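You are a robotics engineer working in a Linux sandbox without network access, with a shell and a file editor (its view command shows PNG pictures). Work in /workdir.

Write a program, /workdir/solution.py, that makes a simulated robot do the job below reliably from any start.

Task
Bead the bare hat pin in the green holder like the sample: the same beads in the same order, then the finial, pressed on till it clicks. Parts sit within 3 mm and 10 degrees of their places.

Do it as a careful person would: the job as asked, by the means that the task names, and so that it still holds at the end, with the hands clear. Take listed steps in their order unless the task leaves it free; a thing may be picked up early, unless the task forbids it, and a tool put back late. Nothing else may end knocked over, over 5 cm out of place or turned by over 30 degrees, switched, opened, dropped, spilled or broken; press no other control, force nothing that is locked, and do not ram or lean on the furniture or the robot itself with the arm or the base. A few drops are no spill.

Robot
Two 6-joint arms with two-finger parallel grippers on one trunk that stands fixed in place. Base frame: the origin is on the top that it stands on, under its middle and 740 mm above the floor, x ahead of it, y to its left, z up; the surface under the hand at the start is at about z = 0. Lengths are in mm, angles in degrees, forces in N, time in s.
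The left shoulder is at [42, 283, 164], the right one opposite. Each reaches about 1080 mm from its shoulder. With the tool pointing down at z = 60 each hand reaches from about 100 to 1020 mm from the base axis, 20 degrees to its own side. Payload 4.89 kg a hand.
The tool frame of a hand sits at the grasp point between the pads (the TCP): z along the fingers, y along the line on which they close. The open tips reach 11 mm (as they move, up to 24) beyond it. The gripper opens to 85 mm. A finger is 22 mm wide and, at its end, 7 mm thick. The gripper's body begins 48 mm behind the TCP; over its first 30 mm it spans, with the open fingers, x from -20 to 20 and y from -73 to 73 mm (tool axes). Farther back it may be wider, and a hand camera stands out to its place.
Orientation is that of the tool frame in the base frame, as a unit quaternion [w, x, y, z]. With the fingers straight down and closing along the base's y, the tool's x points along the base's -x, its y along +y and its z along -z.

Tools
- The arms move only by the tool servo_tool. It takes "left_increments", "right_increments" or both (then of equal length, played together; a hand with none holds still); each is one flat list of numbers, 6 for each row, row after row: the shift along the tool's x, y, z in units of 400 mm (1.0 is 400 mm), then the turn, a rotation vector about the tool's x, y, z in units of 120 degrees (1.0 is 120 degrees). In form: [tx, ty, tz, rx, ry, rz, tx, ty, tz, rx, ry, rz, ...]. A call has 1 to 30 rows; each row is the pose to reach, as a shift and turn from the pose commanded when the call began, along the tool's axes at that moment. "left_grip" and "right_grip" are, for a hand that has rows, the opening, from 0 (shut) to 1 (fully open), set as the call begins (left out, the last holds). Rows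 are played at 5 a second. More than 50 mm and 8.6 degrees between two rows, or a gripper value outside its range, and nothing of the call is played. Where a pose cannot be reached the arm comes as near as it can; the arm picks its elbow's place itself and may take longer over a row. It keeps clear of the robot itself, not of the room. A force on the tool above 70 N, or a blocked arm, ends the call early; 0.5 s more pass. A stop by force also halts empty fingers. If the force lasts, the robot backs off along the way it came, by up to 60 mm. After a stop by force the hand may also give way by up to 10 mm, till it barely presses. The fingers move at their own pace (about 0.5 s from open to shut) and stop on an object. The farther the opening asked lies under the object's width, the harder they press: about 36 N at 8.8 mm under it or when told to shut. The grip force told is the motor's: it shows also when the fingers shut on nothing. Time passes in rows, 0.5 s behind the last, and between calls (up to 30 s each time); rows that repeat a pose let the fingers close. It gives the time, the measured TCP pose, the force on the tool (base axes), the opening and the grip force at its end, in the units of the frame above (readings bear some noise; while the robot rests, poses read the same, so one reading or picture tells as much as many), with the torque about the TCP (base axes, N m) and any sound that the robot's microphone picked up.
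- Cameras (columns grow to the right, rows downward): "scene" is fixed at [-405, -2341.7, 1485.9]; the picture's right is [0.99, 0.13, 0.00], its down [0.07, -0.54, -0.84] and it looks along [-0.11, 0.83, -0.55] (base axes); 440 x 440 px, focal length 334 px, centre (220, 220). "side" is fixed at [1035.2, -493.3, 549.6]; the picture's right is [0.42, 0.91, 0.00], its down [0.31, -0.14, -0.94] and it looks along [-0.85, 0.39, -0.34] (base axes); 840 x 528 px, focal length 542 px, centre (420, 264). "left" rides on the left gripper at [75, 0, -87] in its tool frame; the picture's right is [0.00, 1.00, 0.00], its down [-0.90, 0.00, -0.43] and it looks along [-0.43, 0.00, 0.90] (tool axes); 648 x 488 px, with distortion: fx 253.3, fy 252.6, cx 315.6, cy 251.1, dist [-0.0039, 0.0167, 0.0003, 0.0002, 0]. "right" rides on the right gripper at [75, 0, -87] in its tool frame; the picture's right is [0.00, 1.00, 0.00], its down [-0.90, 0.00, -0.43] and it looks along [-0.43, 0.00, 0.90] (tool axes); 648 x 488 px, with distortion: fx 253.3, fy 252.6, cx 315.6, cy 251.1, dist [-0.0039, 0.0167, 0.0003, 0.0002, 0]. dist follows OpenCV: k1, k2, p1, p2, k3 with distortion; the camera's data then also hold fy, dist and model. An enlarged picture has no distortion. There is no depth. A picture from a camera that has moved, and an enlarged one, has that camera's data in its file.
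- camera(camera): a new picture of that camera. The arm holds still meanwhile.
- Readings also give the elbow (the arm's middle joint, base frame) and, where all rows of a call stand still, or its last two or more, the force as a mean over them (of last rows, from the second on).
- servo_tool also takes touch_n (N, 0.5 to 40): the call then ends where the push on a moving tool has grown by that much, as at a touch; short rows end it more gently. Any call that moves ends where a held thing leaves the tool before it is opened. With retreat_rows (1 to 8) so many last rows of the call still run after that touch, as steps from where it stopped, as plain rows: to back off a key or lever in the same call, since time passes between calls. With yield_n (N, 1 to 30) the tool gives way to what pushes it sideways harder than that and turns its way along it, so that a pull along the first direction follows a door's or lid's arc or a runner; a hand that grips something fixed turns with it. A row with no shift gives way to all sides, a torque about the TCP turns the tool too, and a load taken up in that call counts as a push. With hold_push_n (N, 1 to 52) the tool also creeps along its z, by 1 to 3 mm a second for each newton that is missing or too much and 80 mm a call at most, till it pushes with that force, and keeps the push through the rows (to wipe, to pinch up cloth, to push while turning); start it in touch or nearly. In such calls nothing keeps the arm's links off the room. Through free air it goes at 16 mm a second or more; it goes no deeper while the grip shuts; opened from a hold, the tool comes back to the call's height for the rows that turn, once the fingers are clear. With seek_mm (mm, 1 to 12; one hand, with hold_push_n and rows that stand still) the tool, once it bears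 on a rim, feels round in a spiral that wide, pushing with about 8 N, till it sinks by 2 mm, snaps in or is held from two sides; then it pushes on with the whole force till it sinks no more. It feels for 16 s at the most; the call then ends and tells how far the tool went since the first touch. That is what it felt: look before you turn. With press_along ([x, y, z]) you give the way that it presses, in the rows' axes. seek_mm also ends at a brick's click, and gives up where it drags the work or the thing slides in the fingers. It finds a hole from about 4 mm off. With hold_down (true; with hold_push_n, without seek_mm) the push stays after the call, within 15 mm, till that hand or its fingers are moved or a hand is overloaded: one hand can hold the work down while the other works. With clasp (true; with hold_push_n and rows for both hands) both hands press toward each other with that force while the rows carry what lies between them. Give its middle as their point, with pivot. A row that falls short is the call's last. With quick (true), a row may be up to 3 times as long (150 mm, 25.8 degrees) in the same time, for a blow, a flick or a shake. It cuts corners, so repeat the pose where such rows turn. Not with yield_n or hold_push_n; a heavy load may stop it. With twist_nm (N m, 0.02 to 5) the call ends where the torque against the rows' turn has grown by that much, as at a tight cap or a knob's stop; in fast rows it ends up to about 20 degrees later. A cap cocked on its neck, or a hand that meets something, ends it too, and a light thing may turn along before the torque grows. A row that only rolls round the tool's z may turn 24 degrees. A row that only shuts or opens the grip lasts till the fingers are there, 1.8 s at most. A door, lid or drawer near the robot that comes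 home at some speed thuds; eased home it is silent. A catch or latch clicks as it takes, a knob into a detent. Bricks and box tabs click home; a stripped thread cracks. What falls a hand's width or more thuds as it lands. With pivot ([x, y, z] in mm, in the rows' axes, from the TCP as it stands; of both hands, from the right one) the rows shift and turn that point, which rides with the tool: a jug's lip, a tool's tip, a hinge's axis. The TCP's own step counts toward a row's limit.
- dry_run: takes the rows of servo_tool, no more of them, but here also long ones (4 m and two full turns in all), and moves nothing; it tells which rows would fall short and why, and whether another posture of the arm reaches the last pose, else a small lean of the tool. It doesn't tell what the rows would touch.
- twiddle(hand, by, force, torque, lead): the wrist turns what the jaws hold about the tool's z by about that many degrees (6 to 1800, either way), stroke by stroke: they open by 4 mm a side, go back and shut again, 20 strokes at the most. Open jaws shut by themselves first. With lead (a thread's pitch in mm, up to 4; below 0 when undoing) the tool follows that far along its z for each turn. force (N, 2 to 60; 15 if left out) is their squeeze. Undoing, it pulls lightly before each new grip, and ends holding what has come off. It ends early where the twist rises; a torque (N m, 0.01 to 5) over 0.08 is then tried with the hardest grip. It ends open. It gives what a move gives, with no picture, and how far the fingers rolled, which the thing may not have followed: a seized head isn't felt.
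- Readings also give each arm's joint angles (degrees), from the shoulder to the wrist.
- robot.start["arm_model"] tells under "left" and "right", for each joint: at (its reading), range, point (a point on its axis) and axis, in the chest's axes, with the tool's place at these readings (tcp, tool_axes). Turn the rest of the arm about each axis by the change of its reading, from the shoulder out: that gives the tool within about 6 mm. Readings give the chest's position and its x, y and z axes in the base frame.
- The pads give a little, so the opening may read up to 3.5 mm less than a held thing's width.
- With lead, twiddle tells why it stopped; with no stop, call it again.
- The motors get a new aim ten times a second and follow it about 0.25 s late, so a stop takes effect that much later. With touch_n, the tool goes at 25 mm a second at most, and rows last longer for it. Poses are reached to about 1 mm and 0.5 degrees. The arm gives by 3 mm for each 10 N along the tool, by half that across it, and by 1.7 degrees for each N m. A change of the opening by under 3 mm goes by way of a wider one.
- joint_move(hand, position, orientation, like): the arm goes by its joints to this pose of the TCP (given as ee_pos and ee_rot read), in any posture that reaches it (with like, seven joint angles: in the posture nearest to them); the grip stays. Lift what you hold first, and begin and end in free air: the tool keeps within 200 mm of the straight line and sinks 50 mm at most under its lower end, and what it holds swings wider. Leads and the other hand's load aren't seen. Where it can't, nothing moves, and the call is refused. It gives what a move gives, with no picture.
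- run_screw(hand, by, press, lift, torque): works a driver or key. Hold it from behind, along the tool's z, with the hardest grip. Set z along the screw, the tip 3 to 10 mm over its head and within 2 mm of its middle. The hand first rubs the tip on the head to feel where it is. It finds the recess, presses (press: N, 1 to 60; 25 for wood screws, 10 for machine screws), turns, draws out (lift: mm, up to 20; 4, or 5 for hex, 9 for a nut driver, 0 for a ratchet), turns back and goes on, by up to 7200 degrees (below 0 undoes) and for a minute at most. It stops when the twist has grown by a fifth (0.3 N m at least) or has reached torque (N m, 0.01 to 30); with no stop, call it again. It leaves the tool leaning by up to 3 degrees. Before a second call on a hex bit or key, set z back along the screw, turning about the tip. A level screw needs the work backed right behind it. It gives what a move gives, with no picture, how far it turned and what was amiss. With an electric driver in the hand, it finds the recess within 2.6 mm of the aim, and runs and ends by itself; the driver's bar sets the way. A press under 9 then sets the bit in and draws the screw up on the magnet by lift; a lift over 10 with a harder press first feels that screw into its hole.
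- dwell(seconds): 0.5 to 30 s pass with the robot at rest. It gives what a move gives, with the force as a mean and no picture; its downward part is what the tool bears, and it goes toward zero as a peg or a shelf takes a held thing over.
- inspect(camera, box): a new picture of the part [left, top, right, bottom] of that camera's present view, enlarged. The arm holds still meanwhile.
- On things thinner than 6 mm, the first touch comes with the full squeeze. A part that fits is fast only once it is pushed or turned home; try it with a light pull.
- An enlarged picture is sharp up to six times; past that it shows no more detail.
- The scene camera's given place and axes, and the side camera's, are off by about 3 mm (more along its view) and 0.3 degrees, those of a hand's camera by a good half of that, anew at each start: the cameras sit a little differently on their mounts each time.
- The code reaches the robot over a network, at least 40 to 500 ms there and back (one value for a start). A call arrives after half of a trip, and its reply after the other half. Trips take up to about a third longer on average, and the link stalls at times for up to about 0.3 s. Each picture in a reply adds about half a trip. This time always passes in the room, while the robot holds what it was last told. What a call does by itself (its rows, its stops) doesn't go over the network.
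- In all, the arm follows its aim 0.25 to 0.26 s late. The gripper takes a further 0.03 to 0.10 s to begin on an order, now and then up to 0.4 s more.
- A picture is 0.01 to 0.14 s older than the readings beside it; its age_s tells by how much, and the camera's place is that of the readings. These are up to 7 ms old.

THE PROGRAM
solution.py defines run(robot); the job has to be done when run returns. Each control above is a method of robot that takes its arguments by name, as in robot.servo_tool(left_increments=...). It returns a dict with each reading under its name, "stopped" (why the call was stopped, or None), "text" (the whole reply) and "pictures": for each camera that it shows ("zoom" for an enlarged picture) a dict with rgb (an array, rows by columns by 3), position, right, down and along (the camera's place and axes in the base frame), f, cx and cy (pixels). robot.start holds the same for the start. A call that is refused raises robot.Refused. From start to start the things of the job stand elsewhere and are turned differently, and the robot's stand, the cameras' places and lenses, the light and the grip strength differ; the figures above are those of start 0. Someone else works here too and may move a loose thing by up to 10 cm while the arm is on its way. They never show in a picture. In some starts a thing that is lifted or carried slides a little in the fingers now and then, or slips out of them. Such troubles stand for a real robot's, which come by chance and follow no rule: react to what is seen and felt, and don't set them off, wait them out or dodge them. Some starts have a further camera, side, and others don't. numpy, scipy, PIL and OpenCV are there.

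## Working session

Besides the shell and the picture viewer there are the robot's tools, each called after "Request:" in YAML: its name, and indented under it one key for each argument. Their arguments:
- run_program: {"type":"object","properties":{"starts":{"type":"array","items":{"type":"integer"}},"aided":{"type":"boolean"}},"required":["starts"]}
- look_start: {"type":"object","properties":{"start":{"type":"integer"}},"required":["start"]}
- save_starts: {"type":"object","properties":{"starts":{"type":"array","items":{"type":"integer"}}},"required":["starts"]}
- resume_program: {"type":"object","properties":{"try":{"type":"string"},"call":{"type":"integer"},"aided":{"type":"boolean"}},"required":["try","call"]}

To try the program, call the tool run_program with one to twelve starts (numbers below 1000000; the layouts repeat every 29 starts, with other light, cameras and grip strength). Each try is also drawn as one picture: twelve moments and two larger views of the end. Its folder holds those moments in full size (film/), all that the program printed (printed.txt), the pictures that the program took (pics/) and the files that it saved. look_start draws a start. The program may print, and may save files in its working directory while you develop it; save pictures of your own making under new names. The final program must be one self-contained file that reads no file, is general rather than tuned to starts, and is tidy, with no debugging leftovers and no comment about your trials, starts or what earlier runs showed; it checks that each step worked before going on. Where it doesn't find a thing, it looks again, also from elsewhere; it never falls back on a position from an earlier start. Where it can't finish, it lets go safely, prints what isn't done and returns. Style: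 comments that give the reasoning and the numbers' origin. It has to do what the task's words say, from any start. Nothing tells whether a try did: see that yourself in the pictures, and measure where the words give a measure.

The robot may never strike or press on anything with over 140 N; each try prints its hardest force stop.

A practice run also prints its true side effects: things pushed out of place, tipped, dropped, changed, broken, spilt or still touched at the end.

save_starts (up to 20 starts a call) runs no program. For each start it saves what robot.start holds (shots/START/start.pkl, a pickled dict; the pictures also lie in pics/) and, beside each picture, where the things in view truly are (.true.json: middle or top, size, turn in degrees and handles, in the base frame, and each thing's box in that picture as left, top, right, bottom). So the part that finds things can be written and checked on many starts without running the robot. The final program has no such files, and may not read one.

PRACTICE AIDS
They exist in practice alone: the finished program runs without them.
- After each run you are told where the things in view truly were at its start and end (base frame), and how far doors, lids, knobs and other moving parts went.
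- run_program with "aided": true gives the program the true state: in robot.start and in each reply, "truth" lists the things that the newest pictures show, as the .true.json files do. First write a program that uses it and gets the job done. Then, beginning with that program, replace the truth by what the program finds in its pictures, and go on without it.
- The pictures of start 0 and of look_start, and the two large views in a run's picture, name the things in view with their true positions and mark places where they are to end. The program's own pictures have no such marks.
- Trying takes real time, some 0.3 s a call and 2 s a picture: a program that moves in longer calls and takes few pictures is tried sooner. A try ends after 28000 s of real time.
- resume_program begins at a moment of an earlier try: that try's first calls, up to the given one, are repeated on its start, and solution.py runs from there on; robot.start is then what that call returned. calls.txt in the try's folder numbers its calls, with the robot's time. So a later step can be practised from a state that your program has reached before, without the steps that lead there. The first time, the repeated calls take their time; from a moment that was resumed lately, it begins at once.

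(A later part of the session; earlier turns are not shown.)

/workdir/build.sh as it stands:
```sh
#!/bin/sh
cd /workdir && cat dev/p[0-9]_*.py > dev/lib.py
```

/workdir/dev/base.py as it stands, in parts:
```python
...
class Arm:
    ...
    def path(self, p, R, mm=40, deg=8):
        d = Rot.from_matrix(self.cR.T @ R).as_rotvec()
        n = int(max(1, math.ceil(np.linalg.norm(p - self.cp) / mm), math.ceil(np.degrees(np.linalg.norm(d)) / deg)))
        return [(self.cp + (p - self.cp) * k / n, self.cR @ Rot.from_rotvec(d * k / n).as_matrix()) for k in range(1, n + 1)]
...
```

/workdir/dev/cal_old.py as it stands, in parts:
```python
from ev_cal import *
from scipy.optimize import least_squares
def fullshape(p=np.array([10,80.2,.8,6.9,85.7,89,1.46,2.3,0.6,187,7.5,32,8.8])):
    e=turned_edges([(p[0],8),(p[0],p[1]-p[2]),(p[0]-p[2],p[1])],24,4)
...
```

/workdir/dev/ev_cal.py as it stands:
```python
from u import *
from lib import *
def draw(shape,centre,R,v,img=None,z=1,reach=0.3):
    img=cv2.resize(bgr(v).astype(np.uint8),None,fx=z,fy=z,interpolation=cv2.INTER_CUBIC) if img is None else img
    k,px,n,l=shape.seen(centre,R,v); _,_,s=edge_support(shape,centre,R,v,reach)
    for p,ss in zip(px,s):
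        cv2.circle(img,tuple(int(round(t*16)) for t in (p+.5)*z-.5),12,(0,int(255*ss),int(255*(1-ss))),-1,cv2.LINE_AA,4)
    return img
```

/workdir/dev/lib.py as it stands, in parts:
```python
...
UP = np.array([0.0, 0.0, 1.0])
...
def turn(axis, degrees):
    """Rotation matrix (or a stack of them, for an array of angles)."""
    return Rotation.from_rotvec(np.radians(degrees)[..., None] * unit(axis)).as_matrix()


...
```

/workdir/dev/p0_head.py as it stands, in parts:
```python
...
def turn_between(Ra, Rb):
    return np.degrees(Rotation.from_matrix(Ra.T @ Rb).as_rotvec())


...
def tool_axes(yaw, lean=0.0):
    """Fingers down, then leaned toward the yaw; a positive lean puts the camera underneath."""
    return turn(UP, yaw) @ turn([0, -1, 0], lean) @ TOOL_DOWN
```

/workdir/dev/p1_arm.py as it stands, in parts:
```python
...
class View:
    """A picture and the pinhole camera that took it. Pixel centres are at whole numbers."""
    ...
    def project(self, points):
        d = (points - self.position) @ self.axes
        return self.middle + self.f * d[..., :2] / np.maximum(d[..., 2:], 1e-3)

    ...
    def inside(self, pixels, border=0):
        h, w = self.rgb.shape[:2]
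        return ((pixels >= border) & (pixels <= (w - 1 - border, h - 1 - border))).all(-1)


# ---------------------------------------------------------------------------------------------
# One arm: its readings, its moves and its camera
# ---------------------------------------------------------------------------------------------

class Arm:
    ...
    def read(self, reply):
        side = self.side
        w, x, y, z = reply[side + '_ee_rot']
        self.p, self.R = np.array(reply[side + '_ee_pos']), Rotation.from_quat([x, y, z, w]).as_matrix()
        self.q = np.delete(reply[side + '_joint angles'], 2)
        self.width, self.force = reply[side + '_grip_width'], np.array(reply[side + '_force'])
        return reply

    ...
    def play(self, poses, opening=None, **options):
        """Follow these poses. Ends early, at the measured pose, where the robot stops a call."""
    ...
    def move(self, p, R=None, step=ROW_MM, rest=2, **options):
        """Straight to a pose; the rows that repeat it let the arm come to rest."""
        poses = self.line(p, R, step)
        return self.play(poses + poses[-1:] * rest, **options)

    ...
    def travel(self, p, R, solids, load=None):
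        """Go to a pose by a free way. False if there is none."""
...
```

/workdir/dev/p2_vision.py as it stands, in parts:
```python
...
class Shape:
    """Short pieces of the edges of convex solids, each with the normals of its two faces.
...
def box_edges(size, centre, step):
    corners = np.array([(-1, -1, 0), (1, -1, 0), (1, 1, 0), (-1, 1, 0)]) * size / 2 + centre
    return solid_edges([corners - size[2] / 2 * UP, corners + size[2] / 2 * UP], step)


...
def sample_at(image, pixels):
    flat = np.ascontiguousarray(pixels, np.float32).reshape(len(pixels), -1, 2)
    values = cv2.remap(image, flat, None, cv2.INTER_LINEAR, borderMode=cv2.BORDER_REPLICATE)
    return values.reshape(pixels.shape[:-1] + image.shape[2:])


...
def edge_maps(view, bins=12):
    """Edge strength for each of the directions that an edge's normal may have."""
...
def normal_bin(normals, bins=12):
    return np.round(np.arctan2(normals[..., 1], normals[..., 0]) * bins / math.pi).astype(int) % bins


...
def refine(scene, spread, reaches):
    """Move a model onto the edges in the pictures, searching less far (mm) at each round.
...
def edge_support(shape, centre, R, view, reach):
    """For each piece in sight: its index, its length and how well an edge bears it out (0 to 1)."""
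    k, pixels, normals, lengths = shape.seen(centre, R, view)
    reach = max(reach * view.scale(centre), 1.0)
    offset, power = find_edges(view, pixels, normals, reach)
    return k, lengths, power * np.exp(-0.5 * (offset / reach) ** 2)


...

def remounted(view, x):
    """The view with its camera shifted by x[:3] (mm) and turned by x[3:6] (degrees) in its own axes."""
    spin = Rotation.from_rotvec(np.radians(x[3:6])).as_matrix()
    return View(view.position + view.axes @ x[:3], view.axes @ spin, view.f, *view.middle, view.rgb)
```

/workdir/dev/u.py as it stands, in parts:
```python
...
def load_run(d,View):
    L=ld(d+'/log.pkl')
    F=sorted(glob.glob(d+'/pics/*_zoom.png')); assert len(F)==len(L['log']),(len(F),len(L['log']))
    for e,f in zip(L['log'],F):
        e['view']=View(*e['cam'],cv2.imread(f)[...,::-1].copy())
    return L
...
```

View /tmp/m.png

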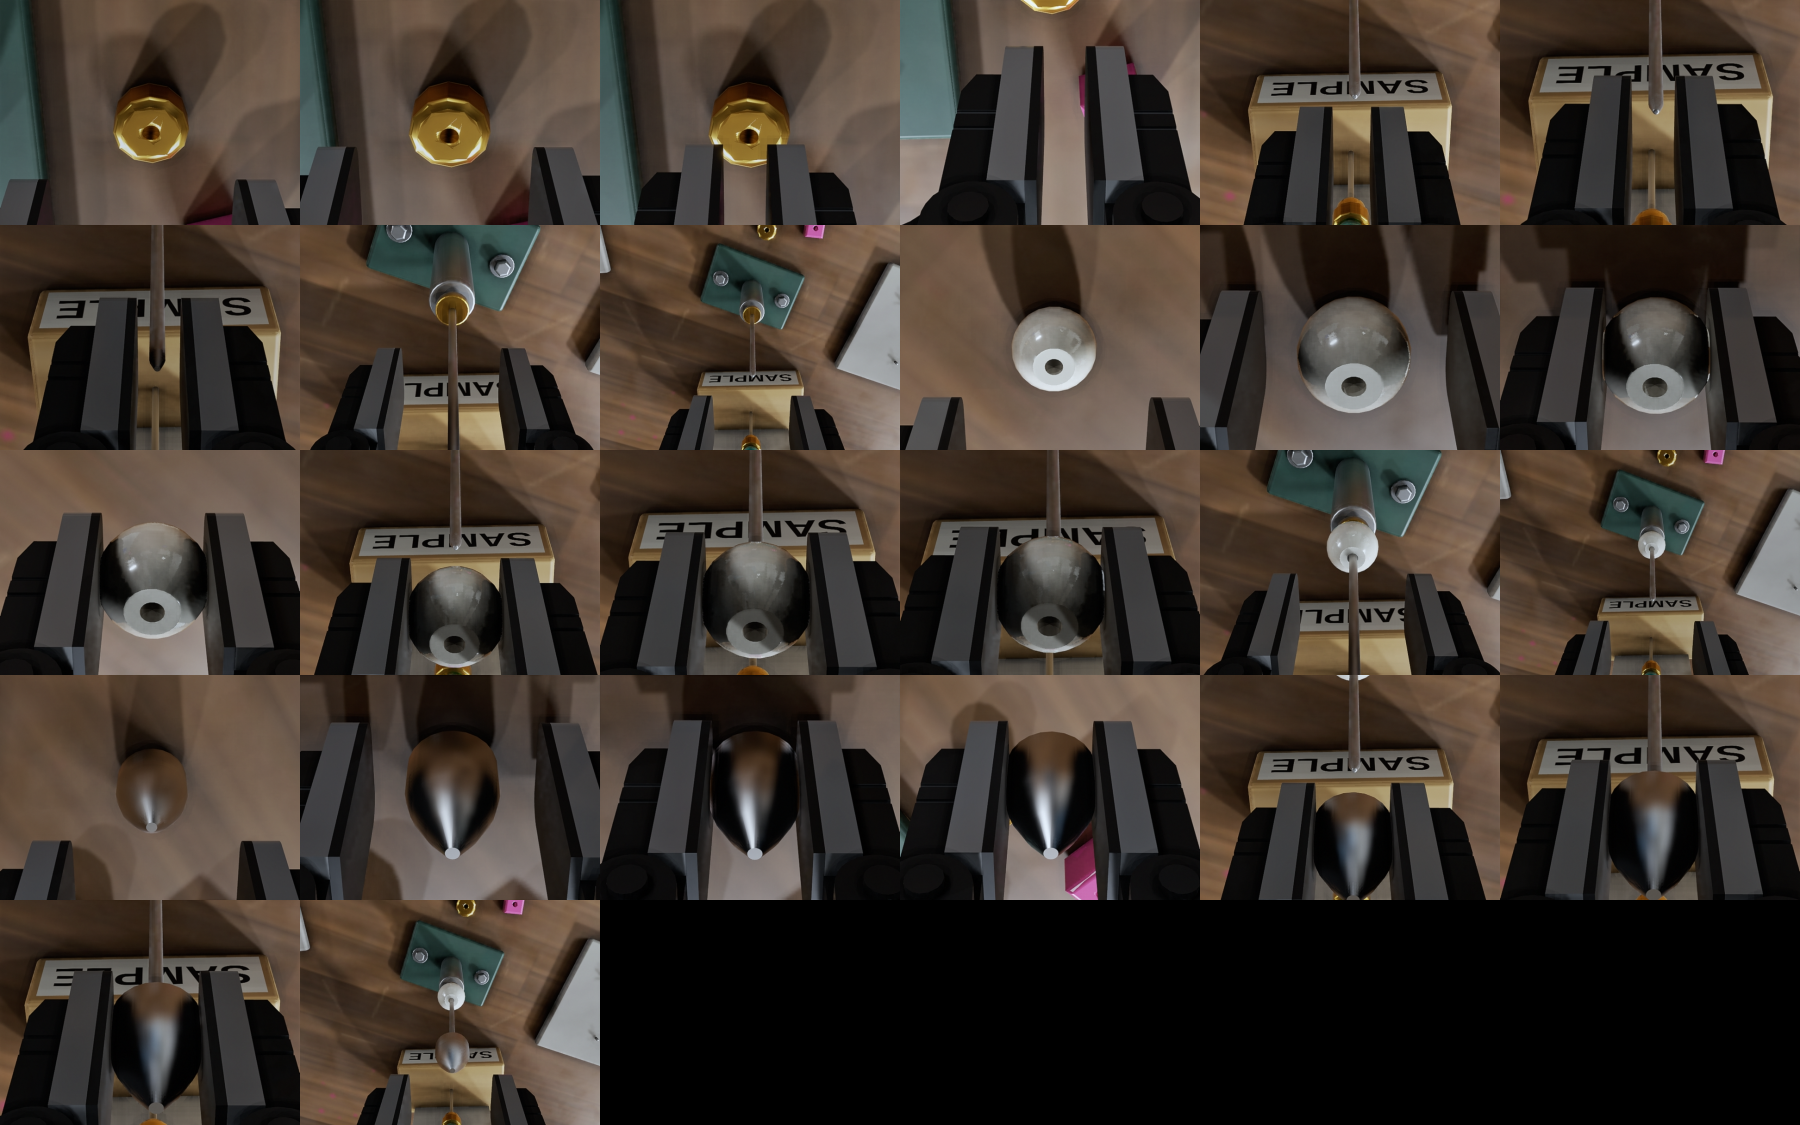

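```bash
cd /workdir
cat > dev/e6.py <<'E'
def run(robot):
    arm = Arm(robot, 'right')
    R = tool_axes(0.); p = np.array([330., -200, 330])
    arm.move(p, R, rest=4)
    def rep(tag): print(tag, (arm.p - arm.aim[0]).round(2), turn_between(arm.aim[1], arm.R).round(2))
    rep('first')
    for k in range(3): arm.play([arm.aim] * 2); rep('still')
    for size in (0.02, 0.2, 0.6, 2, 6, 20):
        for k in range(6):
            arm.move(arm.aim[0] + np.array([0, 0, -size if size < 5 or k % 2 else size]), R, rest=3); rep(f'z {size}')
    for k in range(8):
        arm.move(arm.aim[0] + np.array([0.3, 0, 0]), R, rest=3); rep('x .3')
    for k in range(8):
        arm.move(arm.aim[0] + np.array([0, 0, -3]), R, step=1.5, rest=2, touch_n=3); rep('touch 3')
    for k in range(6):
        arm.move(arm.aim[0] + np.array([0, 0, -3]), R, step=1.5, rest=0); rep('norest')
        robot.dwell(seconds=1); arm.play([arm.aim]); rep('   then')
E
cat dev/p0_head.py dev/p1_arm.py dev/e6.py > solution.py
```

```text
(no output)
```

Request:
run_program:
  starts: [0]
  aided: true

```text
start 0: the program ran to its end; ended at 119 s after 74 calls; force stops 0; side effects: none; picture: runs/012_start0/film.png
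truly, at the start (base frame, mm): gold wheel bead middle [244.0, -116.0, 5.0], turned 151.0 degrees; teal barrel bead middle [252.0, -316.0, 20.0], turned -137.0 degrees; white round bead middle [249.0, 234.0, 9.0], turned -53.0 degrees; purple faceted bead middle [53.0, 132.0, 7.0], turned -167.0 degrees; gold wheel bead middle [293.0, -436.0, 15.0], turned 110.0 degrees; pin finial middle [202.0, -152.0, 13.0], turned 103.0 degrees; bare hat pin middle [300.0, -110.0, 100.0], turned -90.0 degrees; sample hat pin middle [416.0, -68.0, 115.0], turned -69.0 degrees; red round bead middle [350.0, -360.0, 19.0], turned -66.0 degrees
truly, at the end (base frame, mm): gold wheel bead middle [244.0, -116.0, 5.0], turned 151.0 degrees; teal barrel bead middle [252.0, -316.0, 20.0], turned -137.0 degrees; white round bead middle [249.0, 234.0, 9.0], turned -53.0 degrees; pink cube bead middle [227.0, -77.0, 8.0], turned 15.0 degrees; purple faceted bead middle [53.0, 132.0, 7.0], turned -167.0 degrees; gold wheel bead middle [293.0, -436.0, 15.0], turned 110.0 degrees; pin finial middle [202.0, -152.0, 13.0], turned 103.0 degrees; bare hat pin middle [300.0, -110.0, 100.0], turned -90.0 degrees; sample hat pin middle [416.0, -68.0, 115.0], turned -69.0 degrees; red round bead middle [350.0, -360.0, 19.0], turned -66.0 degrees; orange barrel bead middle [284.0, -359.0, 20.0], turned -66.0 degrees; bead board middle [311.0, -347.0, 8.0], turned -66.0 degrees; blue cube bead middle [260.0, 90.0, 18.0], turned -90.0 degrees; bead board middle [290.0, 90.0, 8.0], turned -90.0 degrees
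first [-0.7  0.4 -0.2] [0. 0. 0.]
still [-0.6  0.4 -0.1] [0. 0. 0.]
still [-0.6  0.4 -0.2] [0. 0. 0.]
still [-0.6  0.4 -0.2] [0. 0. 0.]
z 0.02 [-0.6   0.4  -0.08] [0. 0. 0.]
z 0.02 [-0.6   0.4  -0.06] [0. 0. 0.]
z 0.02 [-0.6   0.4  -0.04] [0. 0. 0.]
z 0.02 [-0.6   0.4  -0.12] [0. 0. 0.]
z 0.02 [-0.6  0.4 -0. ] [0. 0. 0.]
z 0.02 [-0.6   0.4   0.02] [0. 0. 0.]
z 0.2 [-0.6   0.4   0.12] [0. 0. 0.]
z 0.2 [-0.6   0.4   0.42] [0. 0. 0.]
z 0.2 [-0.6   0.4   0.52] [0. 0. 0.]
z 0.2 [-0.1  -0.3  -0.58] [0. 0. 0.]
z 0.2 [-0.1  -0.3  -0.38] [0. 0. 0.]
z 0.2 [-0.1  -0.3  -0.18] [0. 0. 0.]
z 0.6 [ 0.   -0.3  -0.38] [0. 0. 0.]
z 0.6 [ 0.   -0.3   0.22] [0. 0. 0.]
z 0.6 [ 0.2  -0.3  -0.18] [0. 0. 0.]
z 0.6 [ 0.2  -0.3   0.42] [0. 0. 0.]
z 0.6 [ 0.   -0.3  -0.18] [0. 0. 0.]
z 0.6 [ 0.   -0.3   0.42] [0. 0. 0.]
z 2 [ 0.1  -0.1  -0.28] [0. 0. 0.]
z 2 [ 0.1  -0.3   0.22] [0. 0. 0.]
z 2 [-0.1  -0.2  -0.48] [0. 0. 0.]
z 2 [ 0.   -0.1  -0.18] [0. 0. 0.]
z 2 [-0.1  -0.2  -0.18] [0. 0. 0.]
z 2 [ 0.   -0.2  -0.18] [0. 0. 0.]
z 6 [-1.1   0.7  -0.18] [0. 0. 0.]
z 6 [-0.3   0.9  -0.18] [0. 0. 0.]
z 6 [-0.3   1.    0.32] [0. 0. 0.]
z 6 [-0.4   1.   -0.08] [0. 0. 0.]
z 6 [-0.5   0.9   0.22] [0. 0. 0.]
z 6 [-0.3   0.2   0.92] [0. 0. 0.]
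z 20 [-0.1   0.3  -0.18] [0. 0. 0.]
z 20 [-0.4   0.2   0.32] [0. 0. 0.]
z 20 [-0.3   0.4  -0.08] [0. 0. 0.]
z 20 [-0.3   0.6  -0.28] [0. 0. 0.]
z 20 [-0.6   0.4  -0.68] [0. 0. 0.]
z 20 [-0.1   0.3   0.72] [0. 0. 0.]
x .3 [-0.4   0.3   0.72] [0. 0. 0.]
x .3 [0.3  0.7  0.72] [0. 0. 0.]
x .3 [-0.    0.7   0.72] [0. 0. 0.]
x .3 [0.1  0.6  0.22] [0. 0. 0.]
x .3 [-0.2   0.6   0.22] [0. 0. 0.]
x .3 [-0.3  -0.2   0.22] [0. 0. 0.]
x .3 [-0.6  -0.2   0.12] [0. 0. 0.]
x .3 [ 0.2   0.1  -0.18] [0. 0. 0.]
touch 3 [-0.2  -0.1  -0.08] [0. 0. 0.]
touch 3 [-0.    0.    0.22] [0. 0. 0.]
touch 3 [ 0.1  -0.1  -0.18] [0. 0. 0.]
touch 3 [-0.1  -0.4   0.32] [0. 0. 0.]
touch 3 [0.5  0.1  0.72] [0. 0. 0.]
touch 3 [ 0.6  -0.1   0.12] [0. 0. 0.]
touch 3 [-0.3   0.7  -0.88] [0. 0. 0.]
touch 3 [-0.2   0.7  -0.68] [0. 0. 0.]
norest [-0.3  -0.3   0.42] [0. 0. 0.]
   then [-0.3  -0.3   0.42] [0. 0. 0.]
norest [ 0.2  -0.1   0.12] [0. 0. 0.]
   then [ 0.2  -0.1   0.02] [0. 0. 0.]
norest [ 0.5  -0.3   0.22] [0. 0. 0.]
   then [ 0.5  -0.3   0.32] [0. 0. 0.]
norest [ 0.2  -0.2   0.12] [0. 0. 0.]
   then [ 0.3  -0.2   0.22] [0. 0. 0.]
norest [ 0.3  -0.3   0.62] [0. 0. 0.]
   then [ 0.2  -0.3   0.62] [0. 0. 0.]
norest [0.5  0.   0.22] [0. 0. 0.]
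   then [ 0.4  -0.1   0.22] [0. 0. 0.]
```

```bash
cd /workdir && paste - - < runs/012_start0/printed.txt
```

```text
first [-0.7  0.4 -0.2] [0. 0. 0.]	still [-0.6  0.4 -0.1] [0. 0. 0.]
still [-0.6  0.4 -0.2] [0. 0. 0.]	still [-0.6  0.4 -0.2] [0. 0. 0.]
z 0.02 [-0.6   0.4  -0.08] [0. 0. 0.]	z 0.02 [-0.6   0.4  -0.06] [0. 0. 0.]
z 0.02 [-0.6   0.4  -0.04] [0. 0. 0.]	z 0.02 [-0.6   0.4  -0.12] [0. 0. 0.]
z 0.02 [-0.6  0.4 -0. ] [0. 0. 0.]	z 0.02 [-0.6   0.4   0.02] [0. 0. 0.]
z 0.2 [-0.6   0.4   0.12] [0. 0. 0.]	z 0.2 [-0.6   0.4   0.42] [0. 0. 0.]
z 0.2 [-0.6   0.4   0.52] [0. 0. 0.]	z 0.2 [-0.1  -0.3  -0.58] [0. 0. 0.]
z 0.2 [-0.1  -0.3  -0.38] [0. 0. 0.]	z 0.2 [-0.1  -0.3  -0.18] [0. 0. 0.]
z 0.6 [ 0.   -0.3  -0.38] [0. 0. 0.]	z 0.6 [ 0.   -0.3   0.22] [0. 0. 0.]
z 0.6 [ 0.2  -0.3  -0.18] [0. 0. 0.]	z 0.6 [ 0.2  -0.3   0.42] [0. 0. 0.]
z 0.6 [ 0.   -0.3  -0.18] [0. 0. 0.]	z 0.6 [ 0.   -0.3   0.42] [0. 0. 0.]
z 2 [ 0.1  -0.1  -0.28] [0. 0. 0.]	z 2 [ 0.1  -0.3   0.22] [0. 0. 0.]
z 2 [-0.1  -0.2  -0.48] [0. 0. 0.]	z 2 [ 0.   -0.1  -0.18] [0. 0. 0.]
z 2 [-0.1  -0.2  -0.18] [0. 0. 0.]	z 2 [ 0.   -0.2  -0.18] [0. 0. 0.]
z 6 [-1.1   0.7  -0.18] [0. 0. 0.]	z 6 [-0.3   0.9  -0.18] [0. 0. 0.]
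z 6 [-0.3   1.    0.32] [0. 0. 0.]	z 6 [-0.4   1.   -0.08] [0. 0. 0.]
z 6 [-0.5   0.9   0.22] [0. 0. 0.]	z 6 [-0.3   0.2   0.92] [0. 0. 0.]
z 20 [-0.1   0.3  -0.18] [0. 0. 0.]	z 20 [-0.4   0.2   0.32] [0. 0. 0.]
z 20 [-0.3   0.4  -0.08] [0. 0. 0.]	z 20 [-0.3   0.6  -0.28] [0. 0. 0.]
z 20 [-0.6   0.4  -0.68] [0. 0. 0.]	z 20 [-0.1   0.3   0.72] [0. 0. 0.]
x .3 [-0.4   0.3   0.72] [0. 0. 0.]	x .3 [0.3  0.7  0.72] [0. 0. 0.]
x .3 [-0.    0.7   0.72] [0. 0. 0.]	x .3 [0.1  0.6  0.22] [0. 0. 0.]
x .3 [-0.2   0.6   0.22] [0. 0. 0.]	x .3 [-0.3  -0.2   0.22] [0. 0. 0.]
x .3 [-0.6  -0.2   0.12] [0. 0. 0.]	x .3 [ 0.2   0.1  -0.18] [0. 0. 0.]
touch 3 [-0.2  -0.1  -0.08] [0. 0. 0.]	touch 3 [-0.    0.    0.22] [0. 0. 0.]
touch 3 [ 0.1  -0.1  -0.18] [0. 0. 0.]	touch 3 [-0.1  -0.4   0.32] [0. 0. 0.]
touch 3 [0.5  0.1  0.72] [0. 0. 0.]	touch 3 [ 0.6  -0.1   0.12] [0. 0. 0.]
touch 3 [-0.3   0.7  -0.88] [0. 0. 0.]	touch 3 [-0.2   0.7  -0.68] [0. 0. 0.]
norest [-0.3  -0.3   0.42] [0. 0. 0.]	   then [-0.3  -0.3   0.42] [0. 0. 0.]
norest [ 0.2  -0.1   0.12] [0. 0. 0.]	   then [ 0.2  -0.1   0.02] [0. 0. 0.]
norest [ 0.5  -0.3   0.22] [0. 0. 0.]	   then [ 0.5  -0.3   0.32] [0. 0. 0.]
norest [ 0.2  -0.2   0.12] [0. 0. 0.]	   then [ 0.3  -0.2   0.22] [0. 0. 0.]
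norest [ 0.3  -0.3   0.62] [0. 0. 0.]	   then [ 0.2  -0.3   0.62] [0. 0. 0.]
norest [0.5  0.   0.22] [0. 0. 0.]	   then [ 0.4  -0.1   0.22] [0. 0. 0.]
```

```bash
cd /workdir
python3 - <<'E'
s=open('dev/p2_vision.py').read()
a=s.index('def remounted'); s=s[:a].rstrip()+'\n'
open('dev/p2_vision.py','w').write(s)
s=open('dev/p1_arm.py').read()
s=s.replace('''        return ((pixels >= border) & (pixels <= (w - 1 - border, h - 1 - border))).all(-1)
''','''        return ((pixels >= border) & (pixels <= (w - 1 - border, h - 1 - border))).all(-1)

    def remounted(self, x):
        """With the camera shifted by x[:3] (mm) and turned by x[3:] (degrees) in its own axes."""
        axes = self.axes @ Rotation.from_rotvec(np.radians(x[3:6])).as_matrix() if len(x) > 3 else self.axes
        return View(self.position + self.axes @ x[:3], axes, self.f, *self.middle, self.rgb)
''')
open('dev/p1_arm.py','w').write(s)
s=open('dev/cal_old.py').read()
s=s.replace("from scipy.optimize import least_squares","from scipy.optimize import least_squares\ndef remounted(v,x): return v.remounted(x[:6])")
open('dev/cal_old.py','w').write(s)
E
cat > dev/p4_room.py <<'E'


# ---------------------------------------------------------------------------------------------
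# The bench: what stands on it, and finding that in pictures from above
# ---------------------------------------------------------------------------------------------

PITCH = 2.0
GRID = np.stack(np.meshgrid(np.arange(-80, 700, PITCH), np.arange(-500, 460, PITCH), [0.0], indexing='ij'), -1)[:, :, 0]


def tinted(rgb, hues, saturations, least_value=0.1):
    """Which pixels have a hue (degrees) and a saturation within these ranges."""
    flat = np.asarray(rgb, np.float32).reshape(1, -1, 3) / 255
    h, s, v = np.moveaxis(cv2.cvtColor(flat, cv2.COLOR_RGB2HSV).reshape(np.shape(rgb)), -1, 0)
    return (((h - hues[0]) % 360 <= hues[1] - hues[0]) & (s >= saturations[0]) & (s <= saturations[1])
            & (v >= least_value)).astype(np.float32)


def find_slabs(views, size, colour, count):
    """Up to count boxes of this size and colour that stand on the table, as (centre of the
    foot, yaw), best first. On the plane of their tops, all pictures agree about their rims."""
    edges, inside, seen = 0, 0, 0.2
    for view in views:
        pixels = view.project(GRID + size[2] * UP)
        flat = View(None, None, 1, 0, 0, sample_at(cv2.GaussianBlur(view.rgb, (0, 0), 1), pixels))
        here = view.inside(pixels, 4).astype(np.float32)
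        edges, inside, seen = edges + edge_maps(flat) ** 2 * here, inside + tinted(flat.rgb, *colour) * here, seen + here
    edges, inside = ndimage.gaussian_filter(edges / seen, (0.5, 1, 1), mode='wrap'), inside / seen
    reach = math.ceil(math.hypot(*size[:2]) / 2 / PITCH) + 1
    about = PITCH * np.stack(np.mgrid[-reach:reach + 1, -reach:reach + 1], -1)
    yaws, scores = np.arange(0.0, 180, 4), []
    for yaw in yaws:
        axes = turn(UP, yaw)[:2, :2]
        beyond = np.abs(about @ axes) - np.divide(size[:2], 2)
        layers = [(edges[normal_bin(axes[::-1, k])], (np.abs(beyond[..., k]) <= PITCH / 2) & (beyond[..., 1 - k] < 0))
                  for k in (0, 1)] + [(inside, beyond.max(-1) < 0)]
        ends, sides, filled = (np.maximum(cv2.filter2D(layer, -1, (mask / mask.sum()).astype(np.float32)), 0)
                               for layer, mask in layers)
        scores.append(np.sqrt(ends * sides) * filled)
    best, best_yaw = np.max(scores, 0), yaws[np.argmax(scores, 0)]
    shape, found = Shape(box_edges(np.array(size), size[2] / 2 * UP, 4.0)), []
    for _ in range(count + 2):
        k = np.unravel_index(best.argmax(), best.shape)
        if best[k] < 0.05 or len(found) == count:
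            break
        near = [view for view in views if view.inside(view.project(GRID[k]), 10)] or views

        def pose(x):
            return GRID[k] + [x[0], x[1], 0], turn(UP, best_yaw[k] + x[2])

        x = refine(lambda x: [(shape, *pose(x), view) for view in near], (4, 4, 3), (6, 4, 3, 2))
        shares = [lengths @ support / lengths.sum()
                  for _, lengths, support in (edge_support(shape, *pose(x), view, 2.0) for view in near)]
        if DEBUG: print('   slab', size, GRID[k], round(best[k], 2), np.round(shares, 2))
        if max(shares) > 0.35:
            found.append((pose(x)[0], best_yaw[k] + x[2]))
        best[np.linalg.norm(GRID - GRID[k], axis=-1) < size[1] * 0.9] = 0
    return found
DEBUG = False
E
./build.sh
cat > /tmp/d.py <<'E'
import sys; sys.path.insert(0,'/workdir/dev')
from cal_old import *
import time,lib
lib.DEBUG=True
for d in sorted(glob.glob('runs/008_start*')):
    L=load_run(d,View); V=[e['view'] for e in L['log'] if e['tag']=='survey']
    print(d)
    for nm,size,col,n in (('bare',(90,60,8),((110,200),(.15,.7)),1),('bead board',(170,120,10),((0,360),(0,.25),.25),3),('sample',(110,60,40),((28,52),(.25,.72),.4),1)):
        t0=time.time(); F=find_slabs(V,size,col,n)
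        T=[t for t in L['truth'] if t['name'].startswith(nm)]
        for c,y in F:
            t=min(T,key=lambda t:np.linalg.norm((c-t['centre'])[:2])); print(' ',nm,len(F),len(T),(c-t['centre'])[:2],round((y-t['yaw']+90)%180-90,1),round(time.time()-t0,1))
E
python3 /tmp/d.py 2>&1 | head -150
```

```text
runs/008_start0
   slab (90, 60, 8) [ 300. -108.    0.] 0.51 [0.89 0.88 0.78]
  bare 1 1 [1.62 1.69] 0.0 3.5
   slab (170, 120, 10) [290.  92.   0.] 0.72 [0.88 0.87 0.49]
   slab (170, 120, 10) [ 312. -342.    0.] 0.65 [0.89 0.88]
   slab (170, 120, 10) [  80. -426.    0.] 0.08 [0.25]
   slab (170, 120, 10) [286. 264.   0.] 0.08 [0.24 0.39]
  bead board 3 2 [0.68 3.07] -0.3 3.4
  bead board 3 2 [0.5 3.3] -0.2 3.4
  bead board 3 2 [ -5.7  173.04] 1.3 3.4
   slab (110, 60, 40) [416. -66.   0.] 0.31 [0.78 0.73]
  sample 1 1 [0.18 1.6 ] 0.3 3.8
runs/008_start12
   slab (90, 60, 8) [348. -60.   0.] 0.41 [0.75 0.65 0.85 0.69 0.85 0.8 ]
  bare 1 1 [-0.84  0.9 ] 0.3 3.3
   slab (170, 120, 10) [338. 140.   0.] 0.74 [0.44 0.59 0.57 0.53]
   slab (170, 120, 10) [ 338. -258.    0.] 0.73 [0.51 0.6  0.58 0.47]
   slab (170, 120, 10) [328.  32.   0.] 0.05 [0.19 0.3  0.32 0.29 0.13 0.14]
  bead board 2 2 [-1.86 -0.38] 0.0 3.5
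  bead board 2 2 [-1.41  0.4 ] 0.1 3.5
   slab (110, 60, 40) [540. -84.   0.] 0.48 [0.62 0.81 0.81]
  sample 1 1 [-0.89  0.9 ] 0.4 3.8
runs/008_start15
   slab (90, 60, 8) [200. -12.   0.] 0.37 [0.81 0.85 0.86]
  bare 1 1 [ 0.99 -1.19] 1.1 3.2
   slab (170, 120, 10) [ 190. -212.    0.] 0.7 [0.98 0.57 0.89]
   slab (170, 120, 10) [214. 190.   0.] 0.67 [0.86 0.96]
   slab (170, 120, 10) [ 190. -102.    0.] 0.06 [0.35 0.44 0.42]
  bead board 3 2 [-0.15 -1.47] -0.1 3.3
  bead board 3 2 [ 0.6 -1.9] 0.0 3.3
  bead board 3 2 [  1.25 106.47] -1.4 3.3
   slab (110, 60, 40) [380. -92.   0.] 0.39 [0.51 0.73 0.48 0.53 0.29 0.54 0.81]
  sample 1 1 [ 0.16 -1.29] 0.2 4.1
runs/008_start17
   slab (90, 60, 8) [348. -58.   0.] 0.45 [0.8  0.6  0.84 0.7  0.84 0.81]
  bare 1 1 [-0.19  2.34] 1.5 3.3
   slab (170, 120, 10) [340. 142.   0.] 0.75 [0.4  0.61 0.63 0.48]
   slab (170, 120, 10) [ 366. -294.    0.] 0.72 [0.69 0.6  0.51 0.57]
   slab (170, 120, 10) [ 376. -410.    0.] 0.12 [0.29 0.27 0.24]
   slab (170, 120, 10) [ 350. -186.    0.] 0.08 [0.25 0.22 0.26 0.2  0.28 0.28]
   slab (170, 120, 10) [  92. -500.    0.] 0.07 [0.16]
  bead board 2 2 [-0.4   2.15] -0.1 3.6
  bead board 2 2 [-0.97  1.22] 0.6 3.6
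   slab (110, 60, 40) [542. -64.   0.] 0.51 [0.41 0.78 0.53 0.76]
  sample 1 1 [-2.42  1.25] -1.3 4.2
runs/008_start18
   slab (90, 60, 8) [200. -60.   0.] 0.47 [0.54 0.78 0.6  0.81]
  bare 1 1 [1.1  0.25] 0.1 4.2
   slab (170, 120, 10) [ 178. -210.    0.] 0.71 [0.84 0.52 0.83]
   slab (170, 120, 10) [190. 138.   0.] 0.7 [0.78 0.83]
   slab (170, 120, 10) [194. -98.   0.] 0.09 [0.27 0.43 0.45]
  bead board 3 2 [2.27 0.32] 0.4 3.8
  bead board 3 2 [ 1.44 -1.68] 0.1 3.8
  bead board 3 2 [ 17.3  113.23] 16.3 3.8
   slab (110, 60, 40) [286. -36.   0.] 0.48 [0.74 0.59 0.72]
  sample 1 1 [-1.15  0.6 ] 1.3 6.4
runs/008_start21
   slab (90, 60, 8) [ 302. -106.    0.] 0.45 [0.81 0.81 0.81]
  bare 1 1 [1.94 3.96] 0.3 5.0
   slab (170, 120, 10) [296. 108.   0.] 0.71 [0.74 0.8 ]
   slab (170, 120, 10) [ 292. -306.    0.] 0.71 [0.8 0.7]
   slab (170, 120, 10) [ 446. -216.    0.] 0.08 [0.52 0.35 0.35]
  bead board 3 2 [0.97 1.07] -0.4 4.8
  bead board 3 2 [2.11 2.9 ] 0.5 4.8
  bead board 3 2 [152.92  93.76] 89.3 4.8
   slab (110, 60, 40) [ 466. -214.    0.] 0.43 [0.78 0.5  0.71]
  sample 1 1 [1.5  2.09] -0.1 5.8
runs/008_start22
   slab (90, 60, 8) [ 248. -108.    0.] 0.4 [0.88 0.89 0.79]
  bare 1 1 [-0.45  1.02] 0.9 4.6
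   slab (170, 120, 10) [208. 118.   0.] 0.73 [0.9  0.97]
   slab (170, 120, 10) [ 228. -354.    0.] 0.66 [0.92 0.72]
   slab (170, 120, 10) [ 214. -244.    0.] 0.06 [0.39 0.36]
  bead board 3 2 [-0.91  1.04] -0.5 4.6
  bead board 3 2 [-0.85  2.52] -0.0 4.6
  bead board 3 2 [-16.45 113.57] -1.9 4.6
   slab (110, 60, 40) [464. -96.   0.] 0.44 [0.69 0.86 0.83]
  sample 1 1 [-0.77  2.14] 0.2 5.8
runs/008_start24
   slab (90, 60, 8) [352. -60.   0.] 0.4 [0.79 0.63 0.87 0.69 0.86 0.78]
  bare 1 1 [ 2.33 -0.21] 0.0 5.1
   slab (170, 120, 10) [342. 140.   0.] 0.75 [0.48 0.66 0.61 0.52]
   slab (170, 120, 10) [ 214. -202.    0.] 0.68 [0.96 0.6  0.9 ]
   slab (170, 120, 10) [ 254. -100.    0.] 0.07 [0.32 0.45 0.48]
  bead board 3 2 [ 1.3  -0.59] -0.0 4.9
  bead board 3 2 [ 0.67 -0.18] 0.2 4.9
  bead board 3 2 [ 40.79 102.58] 3.0 4.9
   slab (110, 60, 40) [518. -42.   0.] 0.54 [0.76 0.74 0.94]
  sample 1 1 [1.78 0.01] -0.3 6.1
runs/008_start28
   slab (90, 60, 8) [352. -60.   0.] 0.4 [0.81 0.62 0.8  0.65 0.8  0.75]
  bare 1 1 [1.53 1.19] -0.0 5.0
   slab (170, 120, 10) [342. 138.   0.] 0.74 [0.47 0.57 0.62 0.48]
   slab (170, 120, 10) [ 340. -256.    0.] 0.7 [0.49 0.57 0.59 0.42]
   slab (170, 120, 10) [568. -72.   0.] 0.06 [0.31 0.52 0.17 0.31]
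  bead board 3 2 [ 2.11 -0.24] -0.6 5.1
  bead board 3 2 [0.33 1.63] -0.1 5.1
  bead board 3 2 [230.79 190.72] -82.6 5.1
   slab (110, 60, 40) [512. -82.   0.] 0.46 [0.46 0.71 0.76]
  sample 1 1 [0.84 0.65] -0.3 6.1
runs/008_start4
   slab (90, 60, 8) [348. -60.   0.] 0.41 [0.82 0.64 0.86 0.69 0.85 0.79]
  bare 1 1 [-0.51 -0.44] 0.1 5.0
   slab (170, 120, 10) [314. 128.   0.] 0.74 [0.83 0.85]
   slab (170, 120, 10) [ 338. -260.    0.] 0.72 [0.53 0.59 0.59 0.44]
   slab (170, 120, 10) [ 464. -158.    0.] 0.12 [0.46 0.44 0.25]
  bead board 3 2 [-1.06 -1.74] 0.3 5.0
  bead board 3 2 [-1.8 -0.8] 0.0 5.0
  bead board 3 2 [123.75 100.18] -68.1 5.0
   slab (110, 60, 40) [ 468. -158.    0.] 0.36 [0.8  0.81 0.8 ]
  sample 1 1 [-0.38 -0.77] -0.1 5.2
runs/008_start6
   slab (90, 60, 8) [252. -62.   0.] 0.43 [0.59 0.87 0.6  0.86]
  bare 1 1 [ 3.02 -1.67] 0.3 4.4
   slab (170, 120, 10) [208.  78.   0.] 0.7 [0.78 0.86 0.52]
   slab (170, 120, 10) [ 242. -260.    0.] 0.68 [0.86 0.79]
   slab (170, 120, 10) [214. -30.   0.] 0.08 [0.4  0.21 0.32]
  bead board 3 2 [ 3.59 -1.88] -0.2 4.3
  bead board 3 2 [ 3.41 -0.74] -0.0 4.3
  bead board 3 2 [   8.29 -109.24] 13.2 4.3
   slab (110, 60, 40) [466. -52.   0.] 0.42 [0.8  0.53 0.75]
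  sample 1 1 [ 3.07 -1.5 ] 0.1 5.5
runs/008_start7
   slab (90, 60, 8) [350. -14.   0.] 0.36 [0.85 0.85 0.87 0.87 0.7  0.87]
  bare 1 1 [ 0.08 -4.64] 0.2 4.2
   slab (170, 120, 10) [340. 186.   0.] 0.68 [0.38 0.55 0.53 0.47]
   slab (170, 120, 10) [ 378. -244.    0.] 0.63 [0.77 0.58 0.62 0.72]
   slab (170, 120, 10) [328.  78.   0.] 0.06 [0.24 0.35 0.39 0.25 0.25 0.16]
  bead board 3 2 [ 0.44 -2.82] -0.6 4.2
  bead board 3 2 [-0.83 -3.31] -0.6 4.2
  bead board 3 2 [ -10.97 -111.38] -12.9 4.2
   slab (110, 60, 40) [532. -98.   0.] 0.45 [0.64 0.8  0.87]
  sample 1 1 [-0.13 -3.93] 0.1 5.5
```

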